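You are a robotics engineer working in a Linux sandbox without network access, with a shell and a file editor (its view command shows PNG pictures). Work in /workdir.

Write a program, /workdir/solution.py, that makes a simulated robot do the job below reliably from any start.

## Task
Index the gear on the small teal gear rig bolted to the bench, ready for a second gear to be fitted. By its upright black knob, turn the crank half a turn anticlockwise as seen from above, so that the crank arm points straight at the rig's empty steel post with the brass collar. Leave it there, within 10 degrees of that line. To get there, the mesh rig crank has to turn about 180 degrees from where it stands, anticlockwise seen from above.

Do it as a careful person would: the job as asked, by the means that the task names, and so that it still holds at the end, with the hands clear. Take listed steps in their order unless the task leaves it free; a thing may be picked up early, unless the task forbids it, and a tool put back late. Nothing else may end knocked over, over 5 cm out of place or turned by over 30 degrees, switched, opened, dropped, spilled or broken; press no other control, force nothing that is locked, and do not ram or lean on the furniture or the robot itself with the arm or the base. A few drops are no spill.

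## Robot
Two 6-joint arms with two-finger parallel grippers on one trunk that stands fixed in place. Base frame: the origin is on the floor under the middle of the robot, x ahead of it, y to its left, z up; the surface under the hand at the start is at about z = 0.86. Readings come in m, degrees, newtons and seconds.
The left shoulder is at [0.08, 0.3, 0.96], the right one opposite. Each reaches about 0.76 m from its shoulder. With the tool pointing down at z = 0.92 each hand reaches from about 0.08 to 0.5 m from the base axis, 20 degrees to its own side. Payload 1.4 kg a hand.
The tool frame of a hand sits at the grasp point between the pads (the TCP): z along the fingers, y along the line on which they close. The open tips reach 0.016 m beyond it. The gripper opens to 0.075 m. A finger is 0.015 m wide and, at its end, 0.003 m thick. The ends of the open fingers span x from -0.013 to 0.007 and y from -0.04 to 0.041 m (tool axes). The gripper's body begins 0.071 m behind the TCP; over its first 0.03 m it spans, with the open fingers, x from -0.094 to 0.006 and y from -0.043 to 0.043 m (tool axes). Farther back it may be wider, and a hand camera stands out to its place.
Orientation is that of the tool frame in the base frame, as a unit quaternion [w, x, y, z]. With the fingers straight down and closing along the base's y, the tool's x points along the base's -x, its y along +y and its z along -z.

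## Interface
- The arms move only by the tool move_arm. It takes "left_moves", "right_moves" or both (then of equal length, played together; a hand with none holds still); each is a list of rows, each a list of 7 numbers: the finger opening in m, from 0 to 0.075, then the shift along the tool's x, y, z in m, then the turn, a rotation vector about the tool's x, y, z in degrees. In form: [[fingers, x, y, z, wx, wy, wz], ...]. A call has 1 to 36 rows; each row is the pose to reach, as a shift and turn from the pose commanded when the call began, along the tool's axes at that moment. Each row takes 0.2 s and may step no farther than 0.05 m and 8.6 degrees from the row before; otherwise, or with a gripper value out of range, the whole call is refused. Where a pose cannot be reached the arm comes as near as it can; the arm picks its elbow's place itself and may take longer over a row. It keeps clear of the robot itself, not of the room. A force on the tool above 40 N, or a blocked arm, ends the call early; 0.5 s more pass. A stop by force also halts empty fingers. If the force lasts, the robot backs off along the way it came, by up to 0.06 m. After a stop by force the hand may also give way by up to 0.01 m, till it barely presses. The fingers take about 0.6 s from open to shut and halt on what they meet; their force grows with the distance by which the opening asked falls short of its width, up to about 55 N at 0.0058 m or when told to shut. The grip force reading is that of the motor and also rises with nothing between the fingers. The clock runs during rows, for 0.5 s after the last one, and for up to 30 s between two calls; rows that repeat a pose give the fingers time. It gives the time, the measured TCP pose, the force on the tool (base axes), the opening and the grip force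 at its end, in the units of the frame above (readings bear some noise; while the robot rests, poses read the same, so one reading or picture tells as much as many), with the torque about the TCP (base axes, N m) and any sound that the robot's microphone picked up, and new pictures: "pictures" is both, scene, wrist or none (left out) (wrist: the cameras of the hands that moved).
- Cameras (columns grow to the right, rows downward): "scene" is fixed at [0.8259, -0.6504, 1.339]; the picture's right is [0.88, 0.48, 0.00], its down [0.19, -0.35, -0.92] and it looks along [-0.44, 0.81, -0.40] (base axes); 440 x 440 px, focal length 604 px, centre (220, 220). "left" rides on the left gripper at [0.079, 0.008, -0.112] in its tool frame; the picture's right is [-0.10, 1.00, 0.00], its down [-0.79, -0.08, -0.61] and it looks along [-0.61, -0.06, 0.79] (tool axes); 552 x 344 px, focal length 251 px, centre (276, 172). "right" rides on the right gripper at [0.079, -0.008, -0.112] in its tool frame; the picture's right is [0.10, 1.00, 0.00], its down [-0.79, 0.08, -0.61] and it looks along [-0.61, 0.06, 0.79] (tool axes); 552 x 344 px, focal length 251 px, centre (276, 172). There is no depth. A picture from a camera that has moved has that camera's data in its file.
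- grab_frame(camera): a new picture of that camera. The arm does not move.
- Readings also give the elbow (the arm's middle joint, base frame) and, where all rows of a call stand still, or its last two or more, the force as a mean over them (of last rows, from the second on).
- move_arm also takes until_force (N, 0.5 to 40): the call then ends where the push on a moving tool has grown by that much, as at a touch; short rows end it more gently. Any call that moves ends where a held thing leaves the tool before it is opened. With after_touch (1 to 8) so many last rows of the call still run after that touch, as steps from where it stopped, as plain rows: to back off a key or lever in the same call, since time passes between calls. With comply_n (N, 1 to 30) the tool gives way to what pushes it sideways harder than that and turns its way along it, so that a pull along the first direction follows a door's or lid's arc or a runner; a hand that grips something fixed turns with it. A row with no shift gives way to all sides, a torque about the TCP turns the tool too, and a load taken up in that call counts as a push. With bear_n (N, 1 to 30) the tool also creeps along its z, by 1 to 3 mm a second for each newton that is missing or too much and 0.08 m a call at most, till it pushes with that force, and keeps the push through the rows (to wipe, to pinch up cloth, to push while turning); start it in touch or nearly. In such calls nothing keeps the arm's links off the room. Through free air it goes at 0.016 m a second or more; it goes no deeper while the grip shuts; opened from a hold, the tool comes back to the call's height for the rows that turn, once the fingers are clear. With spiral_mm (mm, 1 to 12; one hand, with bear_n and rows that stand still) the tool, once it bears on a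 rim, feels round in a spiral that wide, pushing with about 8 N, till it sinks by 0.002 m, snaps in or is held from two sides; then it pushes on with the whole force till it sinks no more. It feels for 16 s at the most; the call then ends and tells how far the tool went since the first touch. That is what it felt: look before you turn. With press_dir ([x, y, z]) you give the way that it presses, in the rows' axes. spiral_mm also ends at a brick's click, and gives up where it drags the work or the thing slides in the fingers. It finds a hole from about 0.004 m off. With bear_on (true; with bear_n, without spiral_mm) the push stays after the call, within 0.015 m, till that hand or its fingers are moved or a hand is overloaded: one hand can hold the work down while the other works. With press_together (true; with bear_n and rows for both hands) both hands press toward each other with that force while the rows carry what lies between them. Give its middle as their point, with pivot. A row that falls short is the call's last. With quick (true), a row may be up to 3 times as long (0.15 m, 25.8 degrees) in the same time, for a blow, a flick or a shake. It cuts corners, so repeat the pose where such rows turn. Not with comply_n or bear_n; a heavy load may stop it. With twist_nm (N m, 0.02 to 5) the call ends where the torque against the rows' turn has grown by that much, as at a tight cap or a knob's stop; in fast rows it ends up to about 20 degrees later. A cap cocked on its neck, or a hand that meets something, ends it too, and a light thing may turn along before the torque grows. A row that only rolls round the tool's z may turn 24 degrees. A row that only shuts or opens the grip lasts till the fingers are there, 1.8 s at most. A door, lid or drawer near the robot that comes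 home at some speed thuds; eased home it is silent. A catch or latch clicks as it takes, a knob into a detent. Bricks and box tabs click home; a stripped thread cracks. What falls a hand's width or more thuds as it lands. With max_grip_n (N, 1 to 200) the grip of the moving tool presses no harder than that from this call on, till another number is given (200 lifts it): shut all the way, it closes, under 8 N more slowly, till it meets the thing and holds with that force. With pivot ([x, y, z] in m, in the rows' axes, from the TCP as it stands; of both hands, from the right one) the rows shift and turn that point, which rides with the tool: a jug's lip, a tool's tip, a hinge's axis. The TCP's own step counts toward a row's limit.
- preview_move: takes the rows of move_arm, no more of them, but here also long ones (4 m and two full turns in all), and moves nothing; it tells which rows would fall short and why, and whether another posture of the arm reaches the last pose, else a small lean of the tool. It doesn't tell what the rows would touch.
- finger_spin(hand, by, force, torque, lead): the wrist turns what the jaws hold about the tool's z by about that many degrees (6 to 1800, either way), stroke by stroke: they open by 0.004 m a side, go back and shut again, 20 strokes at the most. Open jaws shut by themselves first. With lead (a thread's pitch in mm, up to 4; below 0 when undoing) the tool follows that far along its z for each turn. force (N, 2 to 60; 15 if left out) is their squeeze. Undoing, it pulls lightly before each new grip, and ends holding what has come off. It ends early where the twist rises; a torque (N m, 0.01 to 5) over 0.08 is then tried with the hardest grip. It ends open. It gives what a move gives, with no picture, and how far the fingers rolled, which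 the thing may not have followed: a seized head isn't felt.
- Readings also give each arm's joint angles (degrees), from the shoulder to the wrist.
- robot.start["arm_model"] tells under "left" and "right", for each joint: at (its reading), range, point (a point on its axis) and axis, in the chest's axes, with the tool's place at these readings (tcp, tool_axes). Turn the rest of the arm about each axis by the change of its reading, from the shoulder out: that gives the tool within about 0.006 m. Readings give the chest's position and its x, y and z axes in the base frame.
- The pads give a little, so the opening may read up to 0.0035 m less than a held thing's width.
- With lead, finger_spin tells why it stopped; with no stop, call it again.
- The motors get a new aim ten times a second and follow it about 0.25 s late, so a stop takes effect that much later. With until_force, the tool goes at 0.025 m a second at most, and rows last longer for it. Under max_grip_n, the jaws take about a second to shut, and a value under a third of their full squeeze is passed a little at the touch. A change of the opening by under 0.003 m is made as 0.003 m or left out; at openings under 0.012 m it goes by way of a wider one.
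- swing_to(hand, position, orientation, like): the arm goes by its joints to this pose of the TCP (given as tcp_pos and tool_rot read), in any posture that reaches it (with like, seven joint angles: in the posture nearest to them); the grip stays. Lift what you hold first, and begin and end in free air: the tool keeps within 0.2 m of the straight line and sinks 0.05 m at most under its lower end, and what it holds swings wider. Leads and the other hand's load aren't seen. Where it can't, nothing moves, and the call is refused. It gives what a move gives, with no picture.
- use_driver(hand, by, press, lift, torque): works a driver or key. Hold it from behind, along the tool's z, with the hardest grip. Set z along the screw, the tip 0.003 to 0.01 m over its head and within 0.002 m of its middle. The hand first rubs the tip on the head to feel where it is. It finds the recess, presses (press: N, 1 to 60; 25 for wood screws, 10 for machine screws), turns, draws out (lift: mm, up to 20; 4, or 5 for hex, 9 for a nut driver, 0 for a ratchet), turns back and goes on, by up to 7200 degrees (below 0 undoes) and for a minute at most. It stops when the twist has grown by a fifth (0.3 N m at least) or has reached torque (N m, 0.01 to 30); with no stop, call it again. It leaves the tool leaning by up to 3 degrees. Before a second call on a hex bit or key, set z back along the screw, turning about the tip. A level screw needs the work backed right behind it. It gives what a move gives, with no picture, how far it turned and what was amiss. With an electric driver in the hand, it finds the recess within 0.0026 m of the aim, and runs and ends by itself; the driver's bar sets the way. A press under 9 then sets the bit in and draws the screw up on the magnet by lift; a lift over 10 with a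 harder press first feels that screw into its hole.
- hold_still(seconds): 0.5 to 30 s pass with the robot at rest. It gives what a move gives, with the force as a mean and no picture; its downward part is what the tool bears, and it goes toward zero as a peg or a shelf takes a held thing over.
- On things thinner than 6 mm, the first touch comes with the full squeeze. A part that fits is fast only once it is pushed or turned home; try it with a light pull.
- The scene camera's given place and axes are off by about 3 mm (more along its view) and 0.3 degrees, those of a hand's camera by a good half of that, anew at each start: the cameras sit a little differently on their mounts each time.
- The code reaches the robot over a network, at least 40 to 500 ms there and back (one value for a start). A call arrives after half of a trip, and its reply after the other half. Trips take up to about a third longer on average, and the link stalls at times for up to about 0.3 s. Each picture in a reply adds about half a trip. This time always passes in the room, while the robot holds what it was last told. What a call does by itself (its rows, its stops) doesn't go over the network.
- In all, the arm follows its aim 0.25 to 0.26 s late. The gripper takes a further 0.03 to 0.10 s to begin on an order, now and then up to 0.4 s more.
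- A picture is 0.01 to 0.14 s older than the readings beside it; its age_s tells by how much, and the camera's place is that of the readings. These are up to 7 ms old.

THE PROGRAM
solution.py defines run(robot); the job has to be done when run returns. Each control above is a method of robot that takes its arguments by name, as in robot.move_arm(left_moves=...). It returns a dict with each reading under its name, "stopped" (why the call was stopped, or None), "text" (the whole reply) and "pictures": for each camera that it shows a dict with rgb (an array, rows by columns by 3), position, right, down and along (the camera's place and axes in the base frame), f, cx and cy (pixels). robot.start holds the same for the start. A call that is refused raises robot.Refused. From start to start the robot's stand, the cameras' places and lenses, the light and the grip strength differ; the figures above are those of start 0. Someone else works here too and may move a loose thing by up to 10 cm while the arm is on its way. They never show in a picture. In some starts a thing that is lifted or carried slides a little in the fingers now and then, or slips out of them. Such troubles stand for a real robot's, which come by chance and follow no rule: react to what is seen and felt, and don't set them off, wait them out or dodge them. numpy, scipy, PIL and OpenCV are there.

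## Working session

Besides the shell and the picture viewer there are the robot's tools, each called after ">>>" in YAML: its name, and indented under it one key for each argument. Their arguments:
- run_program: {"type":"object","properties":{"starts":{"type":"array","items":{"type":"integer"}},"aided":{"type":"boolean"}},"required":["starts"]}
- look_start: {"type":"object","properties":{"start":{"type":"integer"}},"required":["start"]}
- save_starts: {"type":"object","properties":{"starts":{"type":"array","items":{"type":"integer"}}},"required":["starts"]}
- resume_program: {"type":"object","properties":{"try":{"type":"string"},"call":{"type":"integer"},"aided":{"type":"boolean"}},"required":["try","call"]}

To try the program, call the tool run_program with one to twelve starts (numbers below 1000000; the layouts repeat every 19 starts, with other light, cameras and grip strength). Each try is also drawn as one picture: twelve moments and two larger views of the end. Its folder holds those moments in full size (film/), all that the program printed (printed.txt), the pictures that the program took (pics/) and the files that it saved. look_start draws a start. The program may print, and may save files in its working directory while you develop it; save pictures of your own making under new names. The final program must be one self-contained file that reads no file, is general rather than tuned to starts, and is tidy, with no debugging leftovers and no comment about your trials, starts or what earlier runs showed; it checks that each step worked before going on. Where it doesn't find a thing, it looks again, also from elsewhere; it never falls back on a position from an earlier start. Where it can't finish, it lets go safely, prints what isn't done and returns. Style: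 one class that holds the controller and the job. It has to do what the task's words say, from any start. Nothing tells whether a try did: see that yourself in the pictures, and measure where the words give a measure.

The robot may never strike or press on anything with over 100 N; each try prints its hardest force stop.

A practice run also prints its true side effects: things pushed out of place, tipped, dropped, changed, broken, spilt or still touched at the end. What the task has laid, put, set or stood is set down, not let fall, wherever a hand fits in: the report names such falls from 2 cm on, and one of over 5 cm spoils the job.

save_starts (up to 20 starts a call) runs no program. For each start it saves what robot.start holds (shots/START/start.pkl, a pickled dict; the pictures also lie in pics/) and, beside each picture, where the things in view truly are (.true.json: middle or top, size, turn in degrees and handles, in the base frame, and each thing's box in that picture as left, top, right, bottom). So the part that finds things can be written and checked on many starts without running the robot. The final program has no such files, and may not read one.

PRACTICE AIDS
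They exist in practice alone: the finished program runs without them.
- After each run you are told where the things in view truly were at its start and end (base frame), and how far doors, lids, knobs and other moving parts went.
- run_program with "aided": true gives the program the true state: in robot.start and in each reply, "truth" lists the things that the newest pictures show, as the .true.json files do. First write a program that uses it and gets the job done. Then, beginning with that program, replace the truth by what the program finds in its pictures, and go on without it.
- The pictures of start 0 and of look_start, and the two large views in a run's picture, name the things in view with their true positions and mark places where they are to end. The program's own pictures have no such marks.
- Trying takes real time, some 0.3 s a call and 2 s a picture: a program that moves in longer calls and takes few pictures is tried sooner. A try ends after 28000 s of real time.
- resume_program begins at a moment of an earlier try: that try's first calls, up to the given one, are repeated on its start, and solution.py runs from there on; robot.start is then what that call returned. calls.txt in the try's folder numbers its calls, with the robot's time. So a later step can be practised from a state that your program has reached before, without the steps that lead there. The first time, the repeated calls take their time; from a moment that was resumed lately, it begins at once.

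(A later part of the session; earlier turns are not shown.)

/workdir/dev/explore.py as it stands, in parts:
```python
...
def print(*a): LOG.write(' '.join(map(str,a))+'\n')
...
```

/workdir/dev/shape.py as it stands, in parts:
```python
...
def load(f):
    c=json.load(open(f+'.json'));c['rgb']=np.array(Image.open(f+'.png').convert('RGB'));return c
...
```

>>> run_program:
  starts: [3301,4417,5523,6659,7781,8893,19007,23111,45259,67307,289413,912587]

```text
start 3301: the program ran to its end; ended at 125 s after 65 calls; force stops 0; side effects: none; picture: runs/015_start3301/film.png
truly, at the start (base frame, m): mesh rig crank middle [0.71, -0.041, 0.9], turned to 0.0 degrees (shut 0.0, open 360.0); ink pad middle [0.51, -0.45, 0.868], turned -90.0 degrees; 15 mm spanner middle [0.62, 0.355, 0.864], turned -88.0 degrees; sponge middle [0.655, -0.25, 0.876]; steel parts tray middle [0.65, 0.17, 0.871], turned -90.0 degrees; bench scale tare button middle [0.644, -0.515, 0.879], slid to -0.0 (shut 0.0, open 0.002); steel tender panel middle [0.65, 0.54, 0.861], turned -90.0 degrees; new change gear middle [0.75, 0.3, 0.866], turned -90.0 degrees; bench scale middle [0.73, -0.46, 0.869], turned -90.0 degrees; job card middle [0.68, -0.63, 0.861], turned -87.0 degrees; oily eccentric middle [0.78, 0.52, 0.868], turned -40.0 degrees
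truly, at the end (base frame, m): mesh rig crank middle [0.71, -0.055, 0.9], turned to 180.2 degrees (shut 0.0, open 360.0); sponge middle [0.655, -0.25, 0.876]; 15 mm spanner middle [0.62, 0.355, 0.864], turned -88.0 degrees; steel parts tray middle [0.65, 0.17, 0.871], turned -90.0 degrees; thick slide block middle [0.81, -0.012, 0.867], turned -95.0 degrees; pot of small nuts middle [0.79, -0.32, 0.898], turned -90.0 degrees; thin slide block middle [0.81, 0.05, 0.865], turned -86.0 degrees; steel tender panel middle [0.65, 0.54, 0.861], turned -90.0 degrees; new change gear middle [0.75, 0.3, 0.866], turned -90.0 degrees; gauge lifting knob middle [0.916, -0.165, 1.041], slid to -0.0 (shut 0.0, open 0.024); test pump lever middle [0.915, 0.047, 1.052], turned to -0.0 degrees (shut 0.0, open 40.0); weighing dish middle [0.88, -0.31, 0.878], turned -90.0 degrees; let-off valve middle [0.962, -0.045, 0.93], turned to 0.0 degrees (shut 0.0, open 90.0); oily eccentric middle [0.78, 0.52, 0.868], turned -40.0 degrees; pump ram middle [0.915, 0.13, 0.973], slid to 0.0 (shut 0.0, open 0.032)
truly, parts that move: mesh rig crank turns from 0 (shut) to 360 (open) degrees: 0 at the start, 0 to 180.2 on the way, 180.2 at the end; bench scale tare button slides from 0 (shut) to 2 (open) mm: -0 at the start, -0 to -0 on the way, -0 at the end; gauge lifting knob slides from 0 (shut) to 24 (open) mm: -0 at the start, -0 to -0 on the way, -0 at the end; test pump lever turns from 0 (shut) to 40 (open) degrees: -0 at the start, -0 to -0 on the way, -0 at the end; let-off valve turns from 0 (shut) to 90 (open) degrees: 0 at the start, 0 to 0 on the way, 0 at the end; pump ram slides from 0 (shut) to 32 (open) mm: 0 at the start, 0 to 0 on the way, 0 at the end; gauge needle turns from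 0 (shut) to 350 (open) degrees: -0 at the start, -0 to -0 on the way, -0 at the end
Done: the crank points at the post, 0.0 degrees off the line.

start 4417: the program ran to its end; ended at 128 s after 65 calls; force stops 0; side effects: none; picture: runs/015_start4417/film.png
truly, at the start (base frame, m): mesh rig crank middle [0.66, -0.041, 0.9], turned to 0.0 degrees (shut 0.0, open 360.0); ink pad middle [0.46, -0.45, 0.868], turned -90.0 degrees; 15 mm spanner middle [0.57, 0.355, 0.864], turned -88.0 degrees; sponge middle [0.605, -0.25, 0.876]; steel parts tray middle [0.6, 0.17, 0.871], turned -90.0 degrees; bench scale tare button middle [0.594, -0.515, 0.879], slid to -0.0 (shut 0.0, open 0.002); top tool chest drawer middle [0.466, 0.11, 0.665], slid to 0.0 (shut 0.0, open 0.375); steel tender panel middle [0.6, 0.54, 0.861], turned -90.0 degrees; bench scale middle [0.68, -0.46, 0.869], turned -90.0 degrees; pot of small nuts middle [0.74, -0.32, 0.898], turned -90.0 degrees; second tool chest drawer middle [0.466, 0.11, 0.549], slid to 0.0 (shut 0.0, open 0.375); job card middle [0.63, -0.63, 0.861], turned -87.0 degrees; oily eccentric middle [0.73, 0.52, 0.868], turned -40.0 degrees; thin slide block middle [0.76, 0.05, 0.865], turned -86.0 degrees; sanding block middle [0.605, 0.695, 0.875], turned -2.0 degrees
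truly, at the end (base frame, m): mesh rig crank middle [0.66, -0.055, 0.9], turned to 180.9 degrees (shut 0.0, open 360.0); 15 mm spanner middle [0.57, 0.355, 0.864], turned -88.0 degrees; sponge middle [0.605, -0.25, 0.876]; steel parts tray middle [0.6, 0.17, 0.871], turned -90.0 degrees; top tool chest drawer middle [0.466, 0.11, 0.665], slid to 0.0 (shut 0.0, open 0.375); new change gear middle [0.7, 0.3, 0.866], turned -90.0 degrees; steel tender panel middle [0.6, 0.54, 0.861], turned -90.0 degrees; thick slide block middle [0.76, -0.012, 0.867], turned -95.0 degrees; pot of small nuts middle [0.74, -0.32, 0.898], turned -90.0 degrees; thin slide block middle [0.76, 0.05, 0.865], turned -86.0 degrees; ink pad middle [0.46, -0.45, 0.868], turned -90.0 degrees; gauge lifting knob middle [0.866, -0.165, 1.041], slid to -0.0 (shut 0.0, open 0.024); second tool chest drawer middle [0.466, 0.11, 0.549], slid to 0.0 (shut 0.0, open 0.375); oily eccentric middle [0.73, 0.52, 0.868], turned -40.0 degrees; test pump lever middle [0.865, 0.047, 1.052], turned to -0.0 degrees (shut 0.0, open 40.0); weighing dish middle [0.83, -0.31, 0.878], turned -90.0 degrees
truly, parts that move: mesh rig crank turns from 0 (shut) to 360 (open) degrees: 0 at the start, 0 to 180.9 on the way, 180.9 at the end; bench scale tare button slides from 0 (shut) to 2 (open) mm: -0 at the start, -0 to -0 on the way, -0 at the end; top tool chest drawer slides from 0 (shut) to 375 (open) mm: 0 at the start, 0 to 0 on the way, 0 at the end; second tool chest drawer slides from 0 (shut) to 375 (open) mm: 0 at the start, 0 to 0 on the way, 0 at the end; gauge lifting knob slides from 0 (shut) to 24 (open) mm: -0 at the start, -0 to -0 on the way, -0 at the end; test pump lever turns from 0 (shut) to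 40 (open) degrees: -0 at the start, -0 to -0 on the way, -0 at the end; pump ram slides from 0 (shut) to 32 (open) mm: 0 at the start, 0 to 0 on the way, 0 at the end; let-off valve turns from 0 (shut) to 90 (open) degrees: 0 at the start, 0 to 0 on the way, 0 at the end
Done: the crank points at the post, 1.2 degrees off the line.

start 5523: the program ran to its end; ended at 137 s after 72 calls; force stops 0; side effects: none; picture: runs/015_start5523/film.png
truly, at the start (base frame, m): mesh rig crank middle [0.71, 0.009, 0.9], turned to 0.0 degrees (shut 0.0, open 360.0); ink pad middle [0.51, -0.4, 0.868], turned -90.0 degrees; 15 mm spanner middle [0.62, 0.405, 0.864], turned -88.0 degrees; steel parts tray middle [0.65, 0.22, 0.871], turned -90.0 degrees; sponge middle [0.655, -0.2, 0.876]; bench scale tare button middle [0.644, -0.465, 0.879], slid to -0.0 (shut 0.0, open 0.002); vice jaw middle [0.34, -0.62, 0.93], slid to 0.0 (shut 0.0, open 0.08); bench scale middle [0.73, -0.41, 0.869], turned -90.0 degrees; steel tender panel middle [0.65, 0.59, 0.861], turned -90.0 degrees; job card middle [0.68, -0.58, 0.861], turned -87.0 degrees
truly, at the end (base frame, m): mesh rig crank middle [0.71, -0.005, 0.9], turned to 179.3 degrees (shut 0.0, open 360.0); sponge middle [0.655, -0.2, 0.876]; 15 mm spanner middle [0.62, 0.405, 0.864], turned -88.0 degrees; steel parts tray middle [0.65, 0.22, 0.871], turned -90.0 degrees; thick slide block middle [0.81, 0.038, 0.867], turned -95.0 degrees; pot of small nuts middle [0.79, -0.27, 0.898], turned -90.0 degrees; thin slide block middle [0.81, 0.1, 0.865], turned -86.0 degrees; ink pad middle [0.51, -0.4, 0.868], turned -90.0 degrees; new change gear middle [0.75, 0.35, 0.866], turned -90.0 degrees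; gauge lifting knob middle [0.916, -0.115, 1.041], slid to -0.0 (shut 0.0, open 0.024); steel tender panel middle [0.65, 0.59, 0.861], turned -90.0 degrees; weighing dish middle [0.88, -0.26, 0.878], turned -90.0 degrees; bench scale middle [0.73, -0.41, 0.869], turned -90.0 degrees; test pump lever middle [0.915, 0.097, 1.052], turned to -0.0 degrees (shut 0.0, open 40.0); bench scale tare button middle [0.644, -0.465, 0.879], slid to -0.0 (shut 0.0, open 0.002); let-off valve middle [0.962, 0.005, 0.93], turned to 0.0 degrees (shut 0.0, open 90.0)
truly, parts that move: mesh rig crank turns from 0 (shut) to 360 (open) degrees: 0 at the start, -1 to 179.4 on the way, 179.3 at the end; bench scale tare button slides from 0 (shut) to 2 (open) mm: -0 at the start, -0 to -0 on the way, -0 at the end; vice jaw slides from 0 (shut) to 80 (open) mm: 0 at the start, 0 to 0 on the way, 0 at the end; test pump lever turns from 0 (shut) to 40 (open) degrees: -0 at the start, -0 to -0 on the way, -0 at the end; let-off valve turns from 0 (shut) to 90 (open) degrees: 0 at the start, 0 to 0 on the way, 0 at the end; gauge lifting knob slides from 0 (shut) to 24 (open) mm: -0 at the start, -0 to -0 on the way, -0 at the end; pump ram slides from 0 (shut) to 32 (open) mm: 0 at the start, 0 to 0 on the way, 0 at the end; degreaser spray trigger turns from 0 (shut) to 20 (open) degrees: -0 at the start, -0 to -0 on the way, -0 at the end
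Done: the crank points at the post, 0.7 degrees off the line.

start 6659: the program ran to its end; ended at 124 s after 65 calls; force stops 0; side effects: none; picture: runs/015_start6659/film.png
truly, at the start (base frame, m): mesh rig crank middle [0.66, -0.041, 0.9], turned to 0.0 degrees (shut 0.0, open 360.0); ink pad middle [0.46, -0.45, 0.868], turned -90.0 degrees; 15 mm spanner middle [0.57, 0.355, 0.864], turned -88.0 degrees; sponge middle [0.605, -0.25, 0.876]; steel parts tray middle [0.6, 0.17, 0.871], turned -90.0 degrees; bench scale tare button middle [0.594, -0.515, 0.879], slid to -0.0 (shut 0.0, open 0.002); new change gear middle [0.7, 0.3, 0.866], turned -90.0 degrees; steel tender panel middle [0.6, 0.54, 0.861], turned -90.0 degrees; bench scale middle [0.68, -0.46, 0.869], turned -90.0 degrees; oily eccentric middle [0.73, 0.52, 0.868], turned -40.0 degrees; job card middle [0.63, -0.63, 0.861], turned -87.0 degrees; sanding block middle [0.605, 0.695, 0.875], turned -2.0 degrees; thin slide block middle [0.76, 0.05, 0.865], turned -86.0 degrees
truly, at the end (base frame, m): mesh rig crank middle [0.66, -0.055, 0.9], turned to 179.8 degrees (shut 0.0, open 360.0); 15 mm spanner middle [0.57, 0.355, 0.864], turned -88.0 degrees; sponge middle [0.605, -0.25, 0.876]; steel parts tray middle [0.6, 0.17, 0.871], turned -90.0 degrees; new change gear middle [0.7, 0.3, 0.866], turned -90.0 degrees; steel tender panel middle [0.6, 0.54, 0.861], turned -90.0 degrees; thick slide block middle [0.76, -0.012, 0.867], turned -95.0 degrees; pot of small nuts middle [0.74, -0.32, 0.898], turned -90.0 degrees; thin slide block middle [0.76, 0.05, 0.865], turned -86.0 degrees; gauge lifting knob middle [0.866, -0.165, 1.041], slid to -0.0 (shut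 0.0, open 0.024); oily eccentric middle [0.73, 0.52, 0.868], turned -40.0 degrees; test pump lever middle [0.865, 0.047, 1.052], turned to -0.0 degrees (shut 0.0, open 40.0); weighing dish middle [0.83, -0.31, 0.878], turned -90.0 degrees; let-off valve middle [0.912, -0.045, 0.93], turned to 0.0 degrees (shut 0.0, open 90.0); sanding block middle [0.605, 0.695, 0.875], turned -2.0 degrees; pump ram middle [0.865, 0.13, 0.973], slid to 0.0 (shut 0.0, open 0.032)
truly, parts that move: mesh rig crank turns from 0 (shut) to 360 (open) degrees: 0 at the start, -0.1 to 179.8 on the way, 179.8 at the end; bench scale tare button slides from 0 (shut) to 2 (open) mm: -0 at the start, -0 to -0 on the way, -0 at the end; gauge lifting knob slides from 0 (shut) to 24 (open) mm: -0 at the start, -0 to -0 on the way, -0 at the end; test pump lever turns from 0 (shut) to 40 (open) degrees: -0 at the start, -0 to -0 on the way, -0 at the end; let-off valve turns from 0 (shut) to 90 (open) degrees: 0 at the start, 0 to 0 on the way, 0 at the end; pump ram slides from 0 (shut) to 32 (open) mm: 0 at the start, 0 to 0 on the way, 0 at the end
Done: the crank points at the post, 0.4 degrees off the line.

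start 7781: the program ran to its end; ended at 127 s after 72 calls; force stops 0; side effects: none; picture: runs/015_start7781/film.png
truly, at the start (base frame, m): mesh rig crank middle [0.71, 0.009, 0.9], turned to 0.0 degrees (shut 0.0, open 360.0); ink pad middle [0.51, -0.4, 0.868], turned -90.0 degrees; 15 mm spanner middle [0.62, 0.405, 0.864], turned -88.0 degrees; steel parts tray middle [0.65, 0.22, 0.871], turned -90.0 degrees; sponge middle [0.655, -0.2, 0.876]; bench scale tare button middle [0.644, -0.465, 0.879], slid to -0.0 (shut 0.0, open 0.002); vice jaw middle [0.34, -0.62, 0.93], slid to 0.0 (shut 0.0, open 0.08); vice screw bar middle [0.265, -0.62, 0.906], turned to 0.0 degrees (shut 0.0, open 200.0); bench scale middle [0.73, -0.41, 0.869], turned -90.0 degrees; steel tender panel middle [0.65, 0.59, 0.861], turned -90.0 degrees; pot of small nuts middle [0.79, -0.27, 0.898], turned -90.0 degrees; job card middle [0.68, -0.58, 0.861], turned -87.0 degrees
truly, at the end (base frame, m): mesh rig crank middle [0.71, -0.005, 0.9], turned to 180.4 degrees (shut 0.0, open 360.0); sponge middle [0.655, -0.2, 0.876]; 15 mm spanner middle [0.62, 0.405, 0.864], turned -88.0 degrees; steel parts tray middle [0.65, 0.22, 0.871], turned -90.0 degrees; thick slide block middle [0.81, 0.038, 0.867], turned -95.0 degrees; pot of small nuts middle [0.79, -0.27, 0.898], turned -90.0 degrees; ink pad middle [0.51, -0.4, 0.868], turned -90.0 degrees; thin slide block middle [0.81, 0.1, 0.865], turned -86.0 degrees; gauge lifting knob middle [0.916, -0.115, 1.041], slid to -0.0 (shut 0.0, open 0.024); new change gear middle [0.75, 0.35, 0.866], turned -90.0 degrees; bench scale middle [0.73, -0.41, 0.869], turned -90.0 degrees; weighing dish middle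 [0.88, -0.26, 0.878], turned -90.0 degrees; steel tender panel middle [0.65, 0.59, 0.861], turned -90.0 degrees; test pump lever middle [0.915, 0.097, 1.052], turned to -0.0 degrees (shut 0.0, open 40.0); bench scale tare button middle [0.644, -0.465, 0.879], slid to -0.0 (shut 0.0, open 0.002); let-off valve middle [0.962, 0.005, 0.93], turned to 0.0 degrees (shut 0.0, open 90.0)
truly, parts that move: mesh rig crank turns from 0 (shut) to 360 (open) degrees: 0 at the start, -0.5 to 180.4 on the way, 180.4 at the end; bench scale tare button slides from 0 (shut) to 2 (open) mm: -0 at the start, -0 to -0 on the way, -0 at the end; vice jaw slides from 0 (shut) to 80 (open) mm: 0 at the start, 0 to 0 on the way, 0 at the end; vice screw bar turns from 0 (shut) to 200 (open) degrees: 0 at the start, 0 to 0 on the way, 0 at the end; gauge lifting knob slides from 0 (shut) to 24 (open) mm: -0 at the start, -0 to -0 on the way, -0 at the end; test pump lever turns from 0 (shut) to 40 (open) degrees: -0 at the start, -0 to -0 on the way, -0 at the end; let-off valve turns from 0 (shut) to 90 (open) degrees: 0 at the start, 0 to 0 on the way, 0 at the end; pump ram slides from 0 (shut) to 32 (open) mm: 0 at the start, 0 to 0 on the way, 0 at the end
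Done: the crank points at the post, 0.5 degrees off the line.

start 8893: the program ran to its end; ended at 150 s after 87 calls; force stops 0; side effects: none; picture: runs/015_start8893/film.png
truly, at the start (base frame, m): mesh rig crank middle [0.71, 0.009, 0.9], turned to 0.0 degrees (shut 0.0, open 360.0); ink pad middle [0.51, -0.4, 0.868], turned -90.0 degrees; 15 mm spanner middle [0.62, 0.405, 0.864], turned -88.0 degrees; steel parts tray middle [0.65, 0.22, 0.871], turned -90.0 degrees; sponge middle [0.655, -0.2, 0.876]; bench scale tare button middle [0.644, -0.465, 0.879], slid to -0.0 (shut 0.0, open 0.002); bench scale middle [0.73, -0.41, 0.869], turned -90.0 degrees; new change gear middle [0.75, 0.35, 0.866], turned -90.0 degrees; steel tender panel middle [0.65, 0.59, 0.861], turned -90.0 degrees; job card middle [0.68, -0.58, 0.861], turned -87.0 degrees
truly, at the end (base frame, m): mesh rig crank middle [0.71, -0.005, 0.9], turned to 179.3 degrees (shut 0.0, open 360.0); sponge middle [0.655, -0.2, 0.876]; 15 mm spanner middle [0.62, 0.405, 0.864], turned -88.0 degrees; steel parts tray middle [0.65, 0.22, 0.871], turned -90.0 degrees; thick slide block middle [0.81, 0.038, 0.867], turned -95.0 degrees; pot of small nuts middle [0.79, -0.27, 0.898], turned -90.0 degrees; thin slide block middle [0.81, 0.1, 0.865], turned -86.0 degrees; ink pad middle [0.51, -0.4, 0.868], turned -90.0 degrees; new change gear middle [0.75, 0.35, 0.866], turned -90.0 degrees; gauge lifting knob middle [0.916, -0.115, 1.041], slid to -0.0 (shut 0.0, open 0.024); bench scale middle [0.73, -0.41, 0.869], turned -90.0 degrees; steel tender panel middle [0.65, 0.59, 0.861], turned -90.0 degrees; weighing dish middle [0.88, -0.26, 0.878], turned -90.0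 degrees; test pump lever middle [0.915, 0.097, 1.052], turned to -0.0 degrees (shut 0.0, open 40.0); bench scale tare button middle [0.644, -0.465, 0.879], slid to -0.0 (shut 0.0, open 0.002); let-off valve middle [0.962, 0.005, 0.93], turned to 0.0 degrees (shut 0.0, open 90.0)
truly, parts that move: mesh rig crank turns from 0 (shut) to 360 (open) degrees: 0 at the start, -1.5 to 179.3 on the way, 179.3 at the end; bench scale tare button slides from 0 (shut) to 2 (open) mm: -0 at the start, -0 to -0 on the way, -0 at the end; test pump lever turns from 0 (shut) to 40 (open) degrees: -0 at the start, -0 to -0 on the way, -0 at the end; let-off valve turns from 0 (shut) to 90 (open) degrees: 0 at the start, 0 to 0 on the way, 0 at the end; gauge lifting knob slides from 0 (shut) to 24 (open) mm: -0 at the start, -0 to -0 on the way, -0 at the end; pump ram slides from 0 (shut) to 32 (open) mm: 0 at the start, 0 to 0 on the way, 0 at the end; vice jaw slides from 0 (shut) to 80 (open) mm: 0 at the start, 0 to 0 on the way, 0 at the end
Done: the crank points at the post, 0.9 degrees off the line.

start 19007: the program ran to its end; ended at 169 s after 87 calls; force stops 0; side effects: none; picture: runs/015_start19007/film.png
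truly, at the start (base frame, m): mesh rig crank middle [0.71, 0.009, 0.9], turned to 0.0 degrees (shut 0.0, open 360.0); ink pad middle [0.51, -0.4, 0.868], turned -90.0 degrees; 15 mm spanner middle [0.62, 0.405, 0.864], turned -88.0 degrees; steel parts tray middle [0.65, 0.22, 0.871], turned -90.0 degrees; sponge middle [0.655, -0.2, 0.876]; bench scale middle [0.73, -0.41, 0.869], turned -90.0 degrees; new change gear middle [0.75, 0.35, 0.866], turned -90.0 degrees; second tool chest drawer middle [0.516, 0.16, 0.549], slid to 0.0 (shut 0.0, open 0.375); steel tender panel middle [0.65, 0.59, 0.861], turned -90.0 degrees; pot of small nuts middle [0.79, -0.27, 0.898], turned -90.0 degrees; job card middle [0.68, -0.58, 0.861], turned -87.0 degrees
truly, at the end (base frame, m): mesh rig crank middle [0.71, -0.005, 0.9], turned to 181.0 degrees (shut 0.0, open 360.0); sponge middle [0.655, -0.202, 0.876]; 15 mm spanner middle [0.62, 0.405, 0.864], turned -88.0 degrees; steel parts tray middle [0.65, 0.22, 0.871], turned -90.0 degrees; thick slide block middle [0.81, 0.038, 0.867], turned -95.0 degrees; pot of small nuts middle [0.79, -0.27, 0.898], turned -90.0 degrees; thin slide block middle [0.81, 0.1, 0.865], turned -86.0 degrees; ink pad middle [0.51, -0.4, 0.868], turned -90.0 degrees; gauge lifting knob middle [0.916, -0.115, 1.041], slid to -0.0 (shut 0.0, open 0.024); new change gear middle [0.75, 0.35, 0.866], turned -90.0 degrees; steel tender panel middle [0.65, 0.59, 0.861], turned -90.0 degrees; bench scale middle [0.73, -0.41, 0.869], turned -90.0 degrees; weighing dish middle [0.88, -0.26, 0.878], turned -90.0 degrees; test pump lever middle [0.915, 0.097, 1.052], turned to -0.0 degrees (shut 0.0, open 40.0); bench scale tare button middle [0.644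, -0.465, 0.879], slid to -0.0 (shut 0.0, open 0.002); let-off valve middle [0.962, 0.005, 0.93], turned to 0.0 degrees (shut 0.0, open 90.0)
truly, parts that move: mesh rig crank turns from 0 (shut) to 360 (open) degrees: 0 at the start, -2 to 184.9 on the way, 181 at the end; second tool chest drawer slides from 0 (shut) to 375 (open) mm: 0 at the start, 0 to 0 on the way, 0 at the end; gauge lifting knob slides from 0 (shut) to 24 (open) mm: -0 at the start, -0 to -0 on the way, -0 at the end; test pump lever turns from 0 (shut) to 40 (open) degrees: -0 at the start, -0 to -0 on the way, -0 at the end; let-off valve turns from 0 (shut) to 90 (open) degrees: 0 at the start, 0 to 0 on the way, 0 at the end; pump ram slides from 0 (shut) to 32 (open) mm: 0 at the start, 0 to 0 on the way, 0 at the end; bench scale tare button slides from 0 (shut) to 2 (open) mm: -0 at the start, -0 to -0 on the way, -0 at the end; pressure needle turns from 0 (shut) to 270 (open) degrees: 0 at the start, 0 to 0 on the way, 0 at the end
Done: the crank points at the post, 0.8 degrees off the line.

start 23111: the program ran to its end; ended at 167 s after 92 calls; force stops 0; side effects: none; picture: runs/015_start23111/film.png
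truly, at the start (base frame, m): mesh rig crank middle [0.71, 0.009, 0.9], turned to 0.0 degrees (shut 0.0, open 360.0); ink pad middle [0.51, -0.4, 0.868], turned -90.0 degrees; 15 mm spanner middle [0.62, 0.405, 0.864], turned -88.0 degrees; steel parts tray middle [0.65, 0.22, 0.871], turned -90.0 degrees; sponge middle [0.655, -0.2, 0.876]; bench scale middle [0.73, -0.41, 0.869], turned -90.0 degrees; new change gear middle [0.75, 0.35, 0.866], turned -90.0 degrees; steel tender panel middle [0.65, 0.59, 0.861], turned -90.0 degrees; second tool chest drawer middle [0.516, 0.16, 0.549], slid to 0.0 (shut 0.0, open 0.375); job card middle [0.68, -0.58, 0.861], turned -87.0 degrees
truly, at the end (base frame, m): mesh rig crank middle [0.71, -0.005, 0.9], turned to 180.6 degrees (shut 0.0, open 360.0); sponge middle [0.655, -0.2, 0.876]; 15 mm spanner middle [0.62, 0.405, 0.864], turned -88.0 degrees; steel parts tray middle [0.65, 0.22, 0.871], turned -90.0 degrees; thick slide block middle [0.81, 0.038, 0.867], turned -95.0 degrees; pot of small nuts middle [0.79, -0.27, 0.898], turned -90.0 degrees; thin slide block middle [0.81, 0.1, 0.865], turned -86.0 degrees; ink pad middle [0.51, -0.4, 0.868], turned -90.0 degrees; new change gear middle [0.75, 0.35, 0.866], turned -90.0 degrees; gauge lifting knob middle [0.916, -0.115, 1.041], slid to -0.0 (shut 0.0, open 0.024); steel tender panel middle [0.65, 0.59, 0.861], turned -90.0 degrees; test pump lever middle [0.915, 0.097, 1.052], turned to -0.0 degrees (shut 0.0, open 40.0); bench scale middle [0.73, -0.41, 0.869], turned -90.0 degrees; weighing dish middle [0.88, -0.26, 0.878], turned -90.0 degrees; bench scale tare button middle [0.644, -0.465, 0.879], slid to -0.0 (shut 0.0, open 0.002); let-off valve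 middle [0.962, 0.005, 0.93], turned to 0.0 degrees (shut 0.0, open 90.0)
truly, parts that move: mesh rig crank turns from 0 (shut) to 360 (open) degrees: 0 at the start, -1.9 to 180.6 on the way, 180.6 at the end; second tool chest drawer slides from 0 (shut) to 375 (open) mm: 0 at the start, 0 to 0 on the way, 0 at the end; gauge lifting knob slides from 0 (shut) to 24 (open) mm: -0 at the start, -0 to -0 on the way, -0 at the end; test pump lever turns from 0 (shut) to 40 (open) degrees: -0 at the start, -0 to -0 on the way, -0 at the end; let-off valve turns from 0 (shut) to 90 (open) degrees: 0 at the start, 0 to 0 on the way, 0 at the end; pump ram slides from 0 (shut) to 32 (open) mm: 0 at the start, 0 to 0 on the way, 0 at the end; bench scale tare button slides from 0 (shut) to 2 (open) mm: -0 at the start, -0 to -0 on the way, -0 at the end; pressure needle turns from 0 (shut) to 270 (open) degrees: 0 at the start, 0 to 0 on the way, 0 at the end
Done: the crank points at the post, 0.1 degrees off the line.

start 45259: the program ran to its end; ended at 122 s after 72 calls; force stops 0; side effects: none; picture: runs/015_start45259/film.png
truly, at the start (base frame, m): mesh rig crank middle [0.71, 0.009, 0.9], turned to 0.0 degrees (shut 0.0, open 360.0); ink pad middle [0.51, -0.4, 0.868], turned -90.0 degrees; 15 mm spanner middle [0.62, 0.405, 0.864], turned -88.0 degrees; steel parts tray middle [0.65, 0.22, 0.871], turned -90.0 degrees; sponge middle [0.655, -0.2, 0.876]; bench scale tare button middle [0.644, -0.465, 0.879], slid to -0.0 (shut 0.0, open 0.002); bench scale middle [0.73, -0.41, 0.869], turned -90.0 degrees; new change gear middle [0.75, 0.35, 0.866], turned -90.0 degrees; steel tender panel middle [0.65, 0.59, 0.861], turned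 -90.0 degrees; pot of small nuts middle [0.79, -0.27, 0.898], turned -90.0 degrees; job card middle [0.68, -0.58, 0.861], turned -87.0 degrees
truly, at the end (base frame, m): mesh rig crank middle [0.71, -0.005, 0.9], turned to 179.6 degrees (shut 0.0, open 360.0); sponge middle [0.655, -0.2, 0.876]; 15 mm spanner middle [0.62, 0.405, 0.864], turned -88.0 degrees; steel parts tray middle [0.65, 0.22, 0.871], turned -90.0 degrees; thick slide block middle [0.81, 0.038, 0.867], turned -95.0 degrees; pot of small nuts middle [0.79, -0.27, 0.898], turned -90.0 degrees; thin slide block middle [0.81, 0.1, 0.865], turned -86.0 degrees; ink pad middle [0.51, -0.4, 0.868], turned -90.0 degrees; new change gear middle [0.75, 0.35, 0.866], turned -90.0 degrees; gauge lifting knob middle [0.916, -0.115, 1.041], slid to -0.0 (shut 0.0, open 0.024); bench scale middle [0.73, -0.41, 0.869], turned -90.0 degrees; weighing dish middle [0.88, -0.26, 0.878], turned -90.0 degrees; steel tender panel middle [0.65, 0.59, 0.861], turned -90.0 degrees; test pump lever middle [0.915, 0.097, 1.052], turned to -0.0 degrees (shut 0.0, open 40.0); let-off valve middle [0.962, 0.005, 0.93], turned to 0.0 degrees (shut 0.0, open 90.0)
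truly, parts that move: mesh rig crank turns from 0 (shut) to 360 (open) degrees: 0 at the start, 0 to 179.6 on the way, 179.6 at the end; bench scale tare button slides from 0 (shut) to 2 (open) mm: -0 at the start, -0 to -0 on the way, -0 at the end; test pump lever turns from 0 (shut) to 40 (open) degrees: -0 at the start, -0 to -0 on the way, -0 at the end; let-off valve turns from 0 (shut) to 90 (open) degrees: 0 at the start, 0 to 0 on the way, 0 at the end; gauge lifting knob slides from 0 (shut) to 24 (open) mm: -0 at the start, -0 to -0 on the way, -0 at the end; pump ram slides from 0 (shut) to 32 (open) mm: 0 at the start, 0 to 0 on the way, 0 at the end; pressure needle turns from 0 (shut) to 270 (open) degrees: 0 at the start, 0 to 0 on the way, 0 at the end; vice jaw slides from 0 (shut) to 80 (open) mm: 0 at the start, 0 to 0 on the way, 0 at the end
Done: the crank points at the post, 0.2 degrees off the line.

start 67307: the program ran to its end; ended at 178 s after 80 calls; force stops 0; side effects: none; picture: runs/015_start67307/film.png
truly, at the start (base frame, m): mesh rig crank middle [0.66, -0.041, 0.9], turned to 0.0 degrees (shut 0.0, open 360.0); ink pad middle [0.46, -0.45, 0.868], turned -90.0 degrees; 15 mm spanner middle [0.57, 0.355, 0.864], turned -88.0 degrees; sponge middle [0.605, -0.25, 0.876]; steel parts tray middle [0.6, 0.17, 0.871], turned -90.0 degrees; bench scale tare button middle [0.594, -0.515, 0.879], slid to -0.0 (shut 0.0, open 0.002); new change gear middle [0.7, 0.3, 0.866], turned -90.0 degrees; steel tender panel middle [0.6, 0.54, 0.861], turned -90.0 degrees; bench scale middle [0.68, -0.46, 0.869], turned -90.0 degrees; oily eccentric middle [0.73, 0.52, 0.868], turned -40.0 degrees; job card middle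 [0.63, -0.63, 0.861], turned -87.0 degrees; thin slide block middle [0.76, 0.05, 0.865], turned -86.0 degrees; sanding block middle [0.605, 0.695, 0.875], turned -2.0 degrees
truly, at the end (base frame, m): mesh rig crank middle [0.66, -0.055, 0.9], turned to 180.1 degrees (shut 0.0, open 360.0); 15 mm spanner middle [0.57, 0.355, 0.864], turned -88.0 degrees; sponge middle [0.605, -0.25, 0.876]; steel parts tray middle [0.6, 0.17, 0.871], turned -90.0 degrees; new change gear middle [0.7, 0.3, 0.866], turned -90.0 degrees; steel tender panel middle [0.6, 0.54, 0.861], turned -90.0 degrees; thick slide block middle [0.76, -0.012, 0.867], turned -95.0 degrees; pot of small nuts middle [0.74, -0.32, 0.898], turned -90.0 degrees; thin slide block middle [0.76, 0.05, 0.865], turned -86.0 degrees; gauge lifting knob middle [0.866, -0.165, 1.041], slid to -0.0 (shut 0.0, open 0.024); oily eccentric middle [0.73, 0.52, 0.868], turned -40.0 degrees; test pump lever middle [0.865, 0.047, 1.052], turned to -0.0 degrees (shut 0.0, open 40.0); weighing dish middle [0.83, -0.31, 0.878], turned -90.0 degrees; let-off valve middle [0.912, -0.045, 0.93], turned to 0.0 degrees (shut 0.0, open 90.0); pump ram middle [0.865, 0.13, 0.973], slid to 0.0 (shut 0.0, open 0.032); sanding block middle [0.605, 0.695, 0.875], turned -2.0 degrees
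truly, parts that move: mesh rig crank turns from 0 (shut) to 360 (open) degrees: 0 at the start, 0 to 180.1 on the way, 180.1 at the end; bench scale tare button slides from 0 (shut) to 2 (open) mm: -0 at the start, -0 to -0 on the way, -0 at the end; gauge lifting knob slides from 0 (shut) to 24 (open) mm: -0 at the start, -0 to -0 on the way, -0 at the end; test pump lever turns from 0 (shut) to 40 (open) degrees: -0 at the start, -0 to -0 on the way, -0 at the end; let-off valve turns from 0 (shut) to 90 (open) degrees: 0 at the start, 0 to 0 on the way, 0 at the end; pump ram slides from 0 (shut) to 32 (open) mm: 0 at the start, 0 to 0 on the way, 0 at the end
Done: the crank points at the post, 0.2 degrees off the line.

start 289413: the program ran to its end; ended at 139 s after 65 calls; force stops 0; side effects: none; picture: runs/015_start289413/film.png
truly, at the start (base frame, m): mesh rig crank middle [0.71, -0.041, 0.9], turned to 0.0 degrees (shut 0.0, open 360.0); ink pad middle [0.51, -0.45, 0.868], turned -90.0 degrees; 15 mm spanner middle [0.62, 0.355, 0.864], turned -88.0 degrees; sponge middle [0.655, -0.25, 0.876]; steel parts tray middle [0.65, 0.17, 0.871], turned -90.0 degrees; bench scale tare button middle [0.644, -0.515, 0.879], slid to -0.0 (shut 0.0, open 0.002); steel tender panel middle [0.65, 0.54, 0.861], turned -90.0 degrees; bench scale middle [0.73, -0.46, 0.869], turned -90.0 degrees; job card middle [0.68, -0.63, 0.861], turned -87.0 degrees
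truly, at the end (base frame, m): mesh rig crank middle [0.71, -0.055, 0.9], turned to 180.1 degrees (shut 0.0, open 360.0); 15 mm spanner middle [0.62, 0.355, 0.864], turned -88.0 degrees; sponge middle [0.655, -0.25, 0.876]; steel parts tray middle [0.65, 0.17, 0.871], turned -90.0 degrees; thick slide block middle [0.81, -0.012, 0.867], turned -95.0 degrees; thin slide block middle [0.81, 0.05, 0.865], turned -86.0 degrees; steel tender panel middle [0.65, 0.54, 0.861], turned -90.0 degrees; pot of small nuts middle [0.79, -0.32, 0.898], turned -90.0 degrees; new change gear middle [0.75, 0.3, 0.866], turned -90.0 degrees; ink pad middle [0.51, -0.45, 0.868], turned -90.0 degrees; gauge lifting knob middle [0.916, -0.165, 1.041], slid to -0.0 (shut 0.0, open 0.024); test pump lever middle [0.915, 0.047, 1.052], turned to -0.0 degrees (shut 0.0, open 40.0); weighing dish middle [0.88, -0.31, 0.878], turned -90.0 degrees; let-off valve middle [0.962, -0.045, 0.93], turned to 0.0 degrees (shut 0.0, open 90.0); oily eccentric middle [0.78, 0.52, 0.868], turned -40.0 degrees; pump ram middle [0.915, 0.13, 0.973], slid to 0.0 (shut 0.0, open 0.032)
truly, parts that move: mesh rig crank turns from 0 (shut) to 360 (open) degrees: 0 at the start, 0 to 180.1 on the way, 180.1 at the end; bench scale tare button slides from 0 (shut) to 2 (open) mm: -0 at the start, -0 to -0 on the way, -0 at the end; gauge lifting knob slides from 0 (shut) to 24 (open) mm: -0 at the start, -0 to -0 on the way, -0 at the end; test pump lever turns from 0 (shut) to 40 (open) degrees: -0 at the start, -0 to -0 on the way, -0 at the end; let-off valve turns from 0 (shut) to 90 (open) degrees: 0 at the start, 0 to 0 on the way, 0 at the end; pump ram slides from 0 (shut) to 32 (open) mm: 0 at the start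, 0 to 0 on the way, 0 at the end; gauge needle turns from 0 (shut) to 350 (open) degrees: -0 at the start, -0 to -0 on the way, -0 at the end
Done: the crank points at the post, 0.1 degrees off the line.

start 912587: the program ran to its end; ended at 129 s after 65 calls; force stops 0; side effects: none; picture: runs/015_start912587/film.png
truly, at the start (base frame, m): mesh rig crank middle [0.71, -0.041, 0.9], turned to 0.0 degrees (shut 0.0, open 360.0); ink pad middle [0.51, -0.45, 0.868], turned -90.0 degrees; 15 mm spanner middle [0.62, 0.355, 0.864], turned -88.0 degrees; sponge middle [0.655, -0.25, 0.876]; steel parts tray middle [0.65, 0.17, 0.871], turned -90.0 degrees; bench scale tare button middle [0.644, -0.515, 0.879], slid to -0.0 (shut 0.0, open 0.002); steel tender panel middle [0.65, 0.54, 0.861], turned -90.0 degrees; new change gear middle [0.75, 0.3, 0.866], turned -90.0 degrees; bench scale middle [0.73, -0.46, 0.869], turned -90.0 degrees; job card middle [0.68, -0.63, 0.861], turned -87.0 degrees; oily eccentric middle [0.78, 0.52, 0.868], turned -40.0 degrees
truly, at the end (base frame, m): mesh rig crank middle [0.71, -0.055, 0.9], turned to 180.8 degrees (shut 0.0, open 360.0); sponge middle [0.655, -0.25, 0.876]; 15 mm spanner middle [0.62, 0.355, 0.864], turned -88.0 degrees; steel parts tray middle [0.65, 0.17, 0.871], turned -90.0 degrees; thick slide block middle [0.81, -0.012, 0.867], turned -95.0 degrees; pot of small nuts middle [0.79, -0.32, 0.898], turned -90.0 degrees; steel tender panel middle [0.65, 0.54, 0.861], turned -90.0 degrees; thin slide block middle [0.81, 0.05, 0.865], turned -86.0 degrees; new change gear middle [0.75, 0.3, 0.866], turned -90.0 degrees; gauge lifting knob middle [0.916, -0.165, 1.041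], slid to -0.0 (shut 0.0, open 0.024); test pump lever middle [0.915, 0.047, 1.052], turned to -0.0 degrees (shut 0.0, open 40.0); weighing dish middle [0.88, -0.31, 0.878], turned -90.0 degrees; let-off valve middle [0.962, -0.045, 0.93], turned to 0.0 degrees (shut 0.0, open 90.0); oily eccentric middle [0.78, 0.52, 0.868], turned -40.0 degrees; pump ram middle [0.915, 0.13, 0.973], slid to 0.0 (shut 0.0, open 0.032)
truly, parts that move: mesh rig crank turns from 0 (shut) to 360 (open) degrees: 0 at the start, 0 to 180.8 on the way, 180.8 at the end; bench scale tare button slides from 0 (shut) to 2 (open) mm: -0 at the start, -0 to -0 on the way, -0 at the end; gauge lifting knob slides from 0 (shut) to 24 (open) mm: -0 at the start, -0 to -0 on the way, -0 at the end; test pump lever turns from 0 (shut) to 40 (open) degrees: -0 at the start, -0 to -0 on the way, -0 at the end; let-off valve turns from 0 (shut) to 90 (open) degrees: 0 at the start, 0 to 0 on the way, 0 at the end; pump ram slides from 0 (shut) to 32 (open) mm: 0 at the start, 0 to 0 on the way, 0 at the end; gauge needle turns from 0 (shut) to 350 (open) degrees: -0 at the start, -0 to -0 on the way, -0 at the end
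Done: the crank points at the post, 0.7 degrees off the line.
```

View /workdir/runs/015_start19007/film.png

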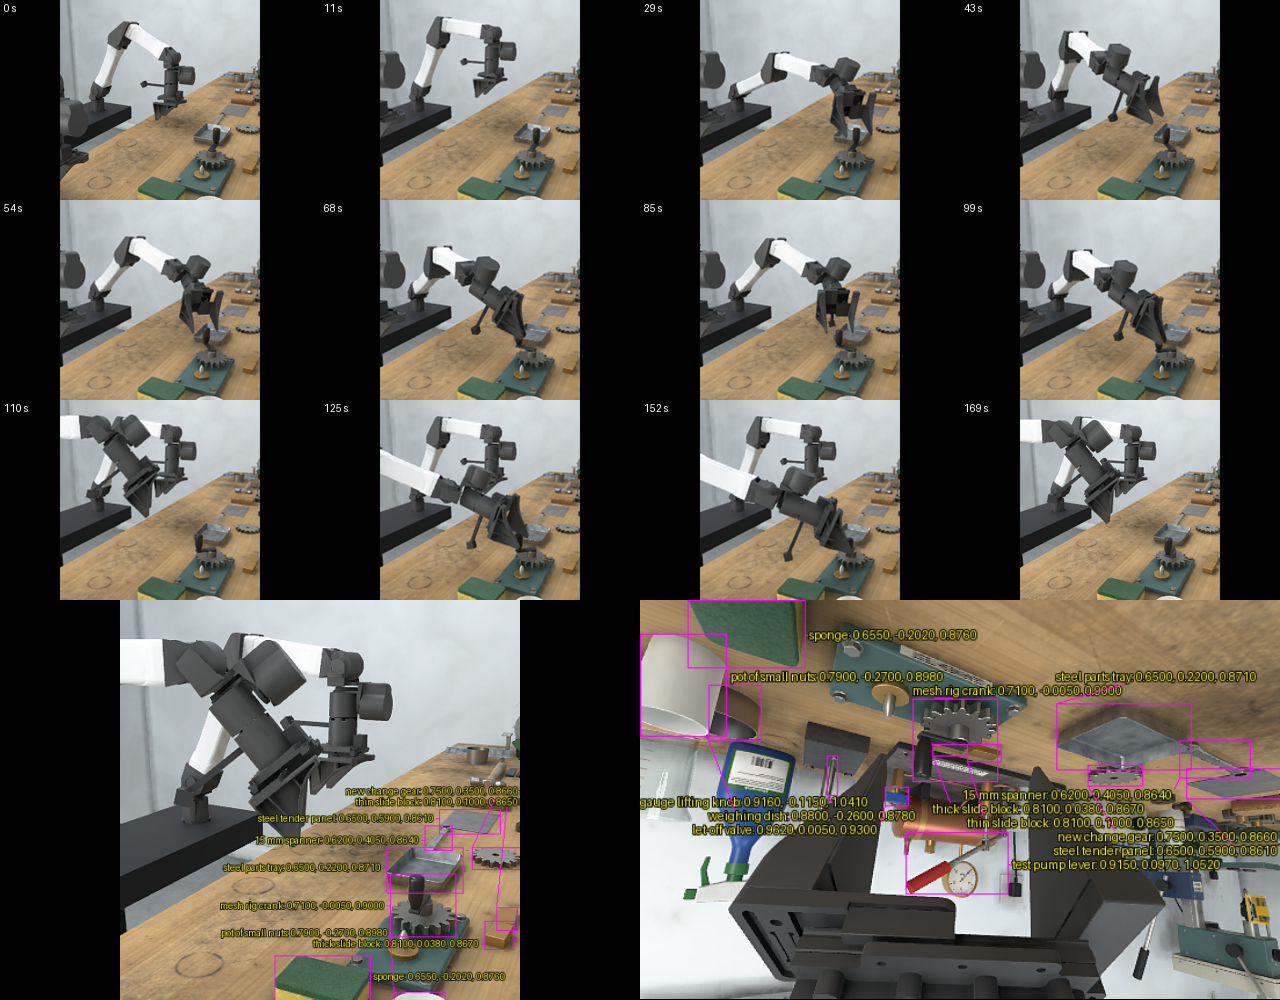

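```bash
cd /workdir && ls runs/015_start19007 runs/015_start19007/film runs/015_start19007/pics | head -120; python3 - <<'E'
import json,glob,numpy as np
for f in sorted(glob.glob('runs/015_start19007/pics/*.json')):
    d=json.load(open(f))
    if 'position' in d: print(f.split('/')[-1], np.round(d['position'],3), np.round(d['along'],2))
E
```

```text
runs/015_start19007:
calls.txt
film
film.png
pics
printed.txt
solution.py

runs/015_start19007/film:
00_0s.png
01_11s.png
02_29s.png
03_43s.png
04_54s.png
05_68s.png
06_85s.png
07_99s.png
08_110s.png
09_125s.png
10_152s.png
11_169s.png

runs/015_start19007/pics:
000_left.json
000_left.png
000_right.json
000_right.png
000_scene.json
000_scene.png
003_right.json
003_right.png
006_right.json
006_right.png
011_left.json
011_left.png
014_left.json
014_left.png
017_left.json
017_left.png
020_left.json
020_left.png
022_left.json
022_left.png
031_left.json
031_left.png
034_left.json
034_left.png
037_left.json
037_left.png
040_left.json
040_left.png
042_left.json
042_left.png
051_left.json
051_left.png
054_left.json
054_left.png
057_left.json
057_left.png
060_left.json
060_left.png
062_left.json
062_left.png
071_left.json
071_left.png
074_right.json
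074_right.png
077_right.json
077_right.png
081_right.json
081_right.png
083_right.json
083_right.png
086_right.json
086_right.png
093_right.json
093_right.png
096_right.json
096_right.png
099_right.json
099_right.png
102_right.json
102_right.png
104_right.json
104_right.png
111_right.json
111_right.png
000_left.json [0.318 0.309 0.998] [ 0.61 -0.07 -0.79]
000_right.json [ 0.317 -0.309  0.998] [ 0.6   0.05 -0.8 ]
000_scene.json [ 0.902 -0.693  1.247] [-0.44  0.86 -0.26]
003_right.json [ 0.345 -0.175  1.079] [ 0.85  0.47 -0.25]
006_right.json [ 0.431 -0.136  1.071] [ 0.85  0.46 -0.26]
011_left.json [0.43  0.134 1.067] [ 0.84 -0.46 -0.27]
014_left.json [0.567 0.21  0.937] [ 0.62 -0.74  0.27]
017_left.json [0.606 0.174 0.922] [ 0.61 -0.74  0.28]
020_left.json [0.617 0.152 0.92 ] [ 0.61 -0.74  0.28]
022_left.json [0.628 0.137 0.922] [ 0.61 -0.74  0.28]
031_left.json [0.434 0.138 1.058] [ 0.85 -0.44 -0.29]
034_left.json [0.541 0.2   0.95 ] [ 0.62 -0.76  0.21]
037_left.json [0.579 0.168 0.927] [ 0.62 -0.76  0.21]
040_left.json [0.589 0.142 0.93 ] [ 0.61 -0.76  0.21]
042_left.json [0.601 0.129 0.931] [ 0.61 -0.76  0.21]
051_left.json [0.433 0.138 1.059] [ 0.85 -0.44 -0.29]
054_left.json [0.556 0.192 0.94 ] [ 0.48 -0.83  0.27]
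057_left.json [0.59  0.155 0.92 ] [ 0.47 -0.84  0.28]
060_left.json [0.599 0.128 0.92 ] [ 0.47 -0.84  0.28]
062_left.json [0.606 0.112 0.921] [ 0.47 -0.84  0.28]
071_left.json [0.433 0.137 1.06 ] [ 0.85 -0.44 -0.29]
074_right.json [ 0.429 -0.137  1.067] [ 0.84  0.46 -0.28]
077_right.json [ 0.463 -0.039  0.932] [0.96 0.07 0.27]
081_right.json [ 0.51  -0.032  0.9  ] [0.96 0.07 0.28]
083_right.json [ 0.538 -0.035  0.905] [0.96 0.07 0.28]
086_right.json [ 0.556 -0.036  0.906] [0.96 0.07 0.28]
093_right.json [ 0.432 -0.136  1.06 ] [ 0.84  0.46 -0.29]
096_right.json [ 0.521 -0.149  0.943] [0.84 0.49 0.21]
099_right.json [ 0.566 -0.128  0.905] [0.84 0.5  0.21]
102_right.json [ 0.588 -0.11   0.914] [0.84 0.5  0.21]
104_right.json [ 0.601 -0.099  0.915] [0.84 0.5  0.21]
111_right.json [ 0.434 -0.14   1.056] [ 0.84  0.45 -0.29]
```

```bash
cd /workdir && python3 - <<'E'
import json,cv2,numpy as np,glob
d='runs/015_start19007/'
fs=sorted(glob.glob(d+'film/*.png'))
ims=[cv2.imread(f) for f in fs]
print(ims[0].shape)
g0=cv2.cvtColor(ims[0],cv2.COLOR_BGR2GRAY).astype(np.float32)
H,W=g0.shape
roi=(slice(int(H*.87),H),slice(int(W*.36),int(W*.64)))
for f,im in zip(fs,ims):
    g=cv2.cvtColor(im,cv2.COLOR_BGR2GRAY).astype(np.float32)
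    b=im.astype(np.float32); m=((b[...,1]-b[...,2])>12)&((b[...,1]-b[...,0])>8)
    ys,xs=np.nonzero(m[roi]); print(f.split('/')[-1], len(xs), round(xs.mean(),2), round(ys.mean(),2))
crop=np.hstack([cv2.resize(ims[i][int(H*.55):,int(W*.25):int(W*.95)],None,fx=1.5,fy=1.5) for i in (8,9,10,11)])
cv2.imwrite('dev/sponge_check.png',crop)
E
grep -l . /dev/null; python3 - <<'E'
import json,glob
for f in sorted(glob.glob('/workdir/shots/*/pics/*scene.true.json'))[:19]:
    t=json.load(open(f))
    t=t if isinstance(t,list) else t.get('things',t)
    for x in (t if isinstance(t,list) else t.values()):
        if 'sponge' in str(x)[:60] or 'tray' in str(x)[:60]: print(f.split('/')[3],x)
    break
E
```

```text
(400, 640, 3)
00_0s.png 2908 92.64 30.56
01_11s.png 2864 92.94 30.64
02_29s.png 2861 92.86 30.67
03_43s.png 2860 92.8 30.68
04_54s.png 2861 92.9 30.67
05_68s.png 2859 92.85 30.67
06_85s.png 2862 92.96 30.65
07_99s.png 2857 92.81 30.68
08_110s.png 2850 92.85 30.72
09_125s.png 2864 92.78 30.65
10_152s.png 2878 91.52 31.36
11_169s.png 2920 91.21 31.29
0 {'name': 'sponge', 'centre': [0.605, -0.25, 0.876], 'corners': [[0.652, -0.224, 0.863], [0.563, -0.216, 0.863], [0.558, -0.276, 0.863], [0.647, -0.284, 0.877]], 'top_z': 0.892, 'box': [175, 415, 258, 440]}
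0 {'name': 'steel parts tray', 'centre': [0.6, 0.17, 0.871], 'size': [0.15, 0.1, 0.022], 'yaw': -90.0, 'tilt': 0, 'foot_top_z': [0.86, 0.882], 'box': [302, 252, 391, 316]}
```

View /workdir/dev/sponge_check.png

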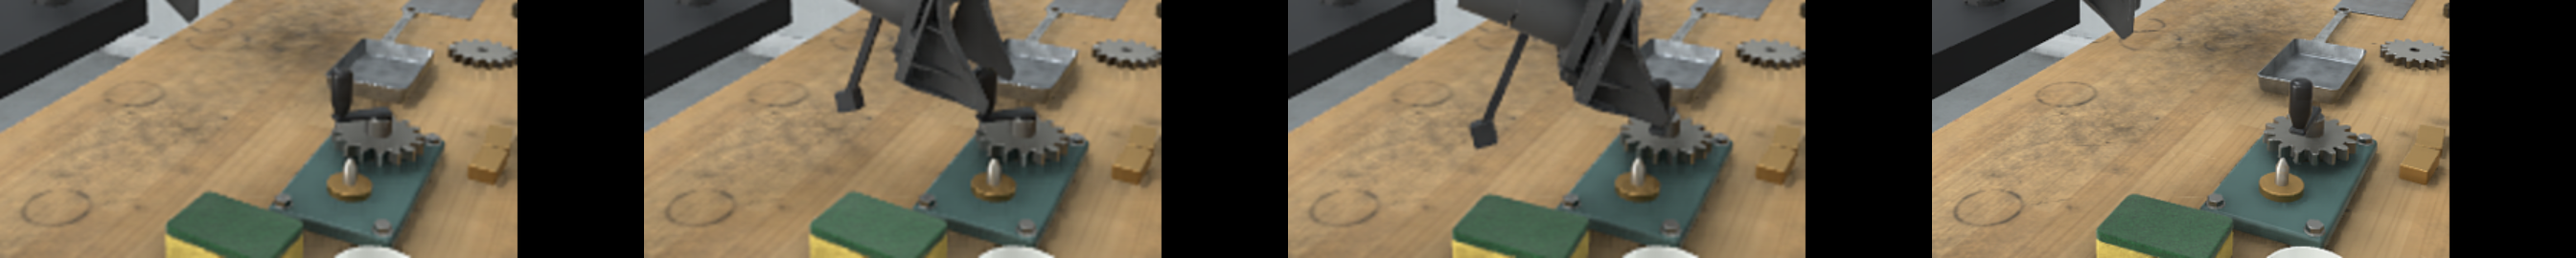

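```bash
cd /workdir && sed -n 56,74p runs/015_start19007/calls.txt && cp dev/main.py dev/main_v24.py && cat > solution.py <<'E'
import numpy as np
from PIL import Image
from scipy.spatial.transform import Rotation
def show(tag, r, robot):
    g = robot.move_arm(right_moves=[[r["right_opening"] if r["right_opening"]>0.05 else 0.0,0,0,0,0,0,0]], pictures="both")
    s = [t for t in g.get("truth", []) if "sponge" in t["name"]] if isinstance(g.get("truth"), list) else g.get("truth")
    print(tag, "tcp", np.round(g["right_tcp_pos"],4), "cam", np.round(g["pictures"]["right"]["position"],4), [(x.get("centre"), x.get("corners")) for x in s] if isinstance(s,list) else str(s)[:300])
    Image.fromarray(g["pictures"]["scene"]["rgb"]).save(f"probe_{tag}.png")
    return g
def run(robot):
    r = show("end", robot.start, robot)
    r = robot.move_arm(right_moves=[[0.075,0,0,0,0,0,0]]*4)
    r = show("open", r, robot)
    R = Rotation.from_quat(np.roll(r["right_tool_rot"], -1)).as_matrix()
    d = R.T @ (-0.05*R[:,2] + [0,0,0.04]) / 5
    for i in range(5):
        r = robot.move_arm(right_moves=[[0.075,*map(float,d),0,0,0]])
        r = show(f"back{i}", r, robot)
E
```

```text
56 109.3 s swing_to
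57 110.4 s move_arm
58 113.7 s move_arm
59 114.8 s move_arm
60 117.0 s move_arm
61 118.7 s move_arm
62 119.8 s move_arm
63 121.8 s move_arm
64 122.9 s move_arm
65 124.8 s move_arm
66 125.8 s move_arm
67 129.5 s move_arm
68 133.8 s move_arm
69 135.8 s move_arm
70 138.3 s move_arm
71 139.4 s swing_to
72 140.5 s move_arm
73 144.2 s move_arm
74 145.3 s move_arm
```

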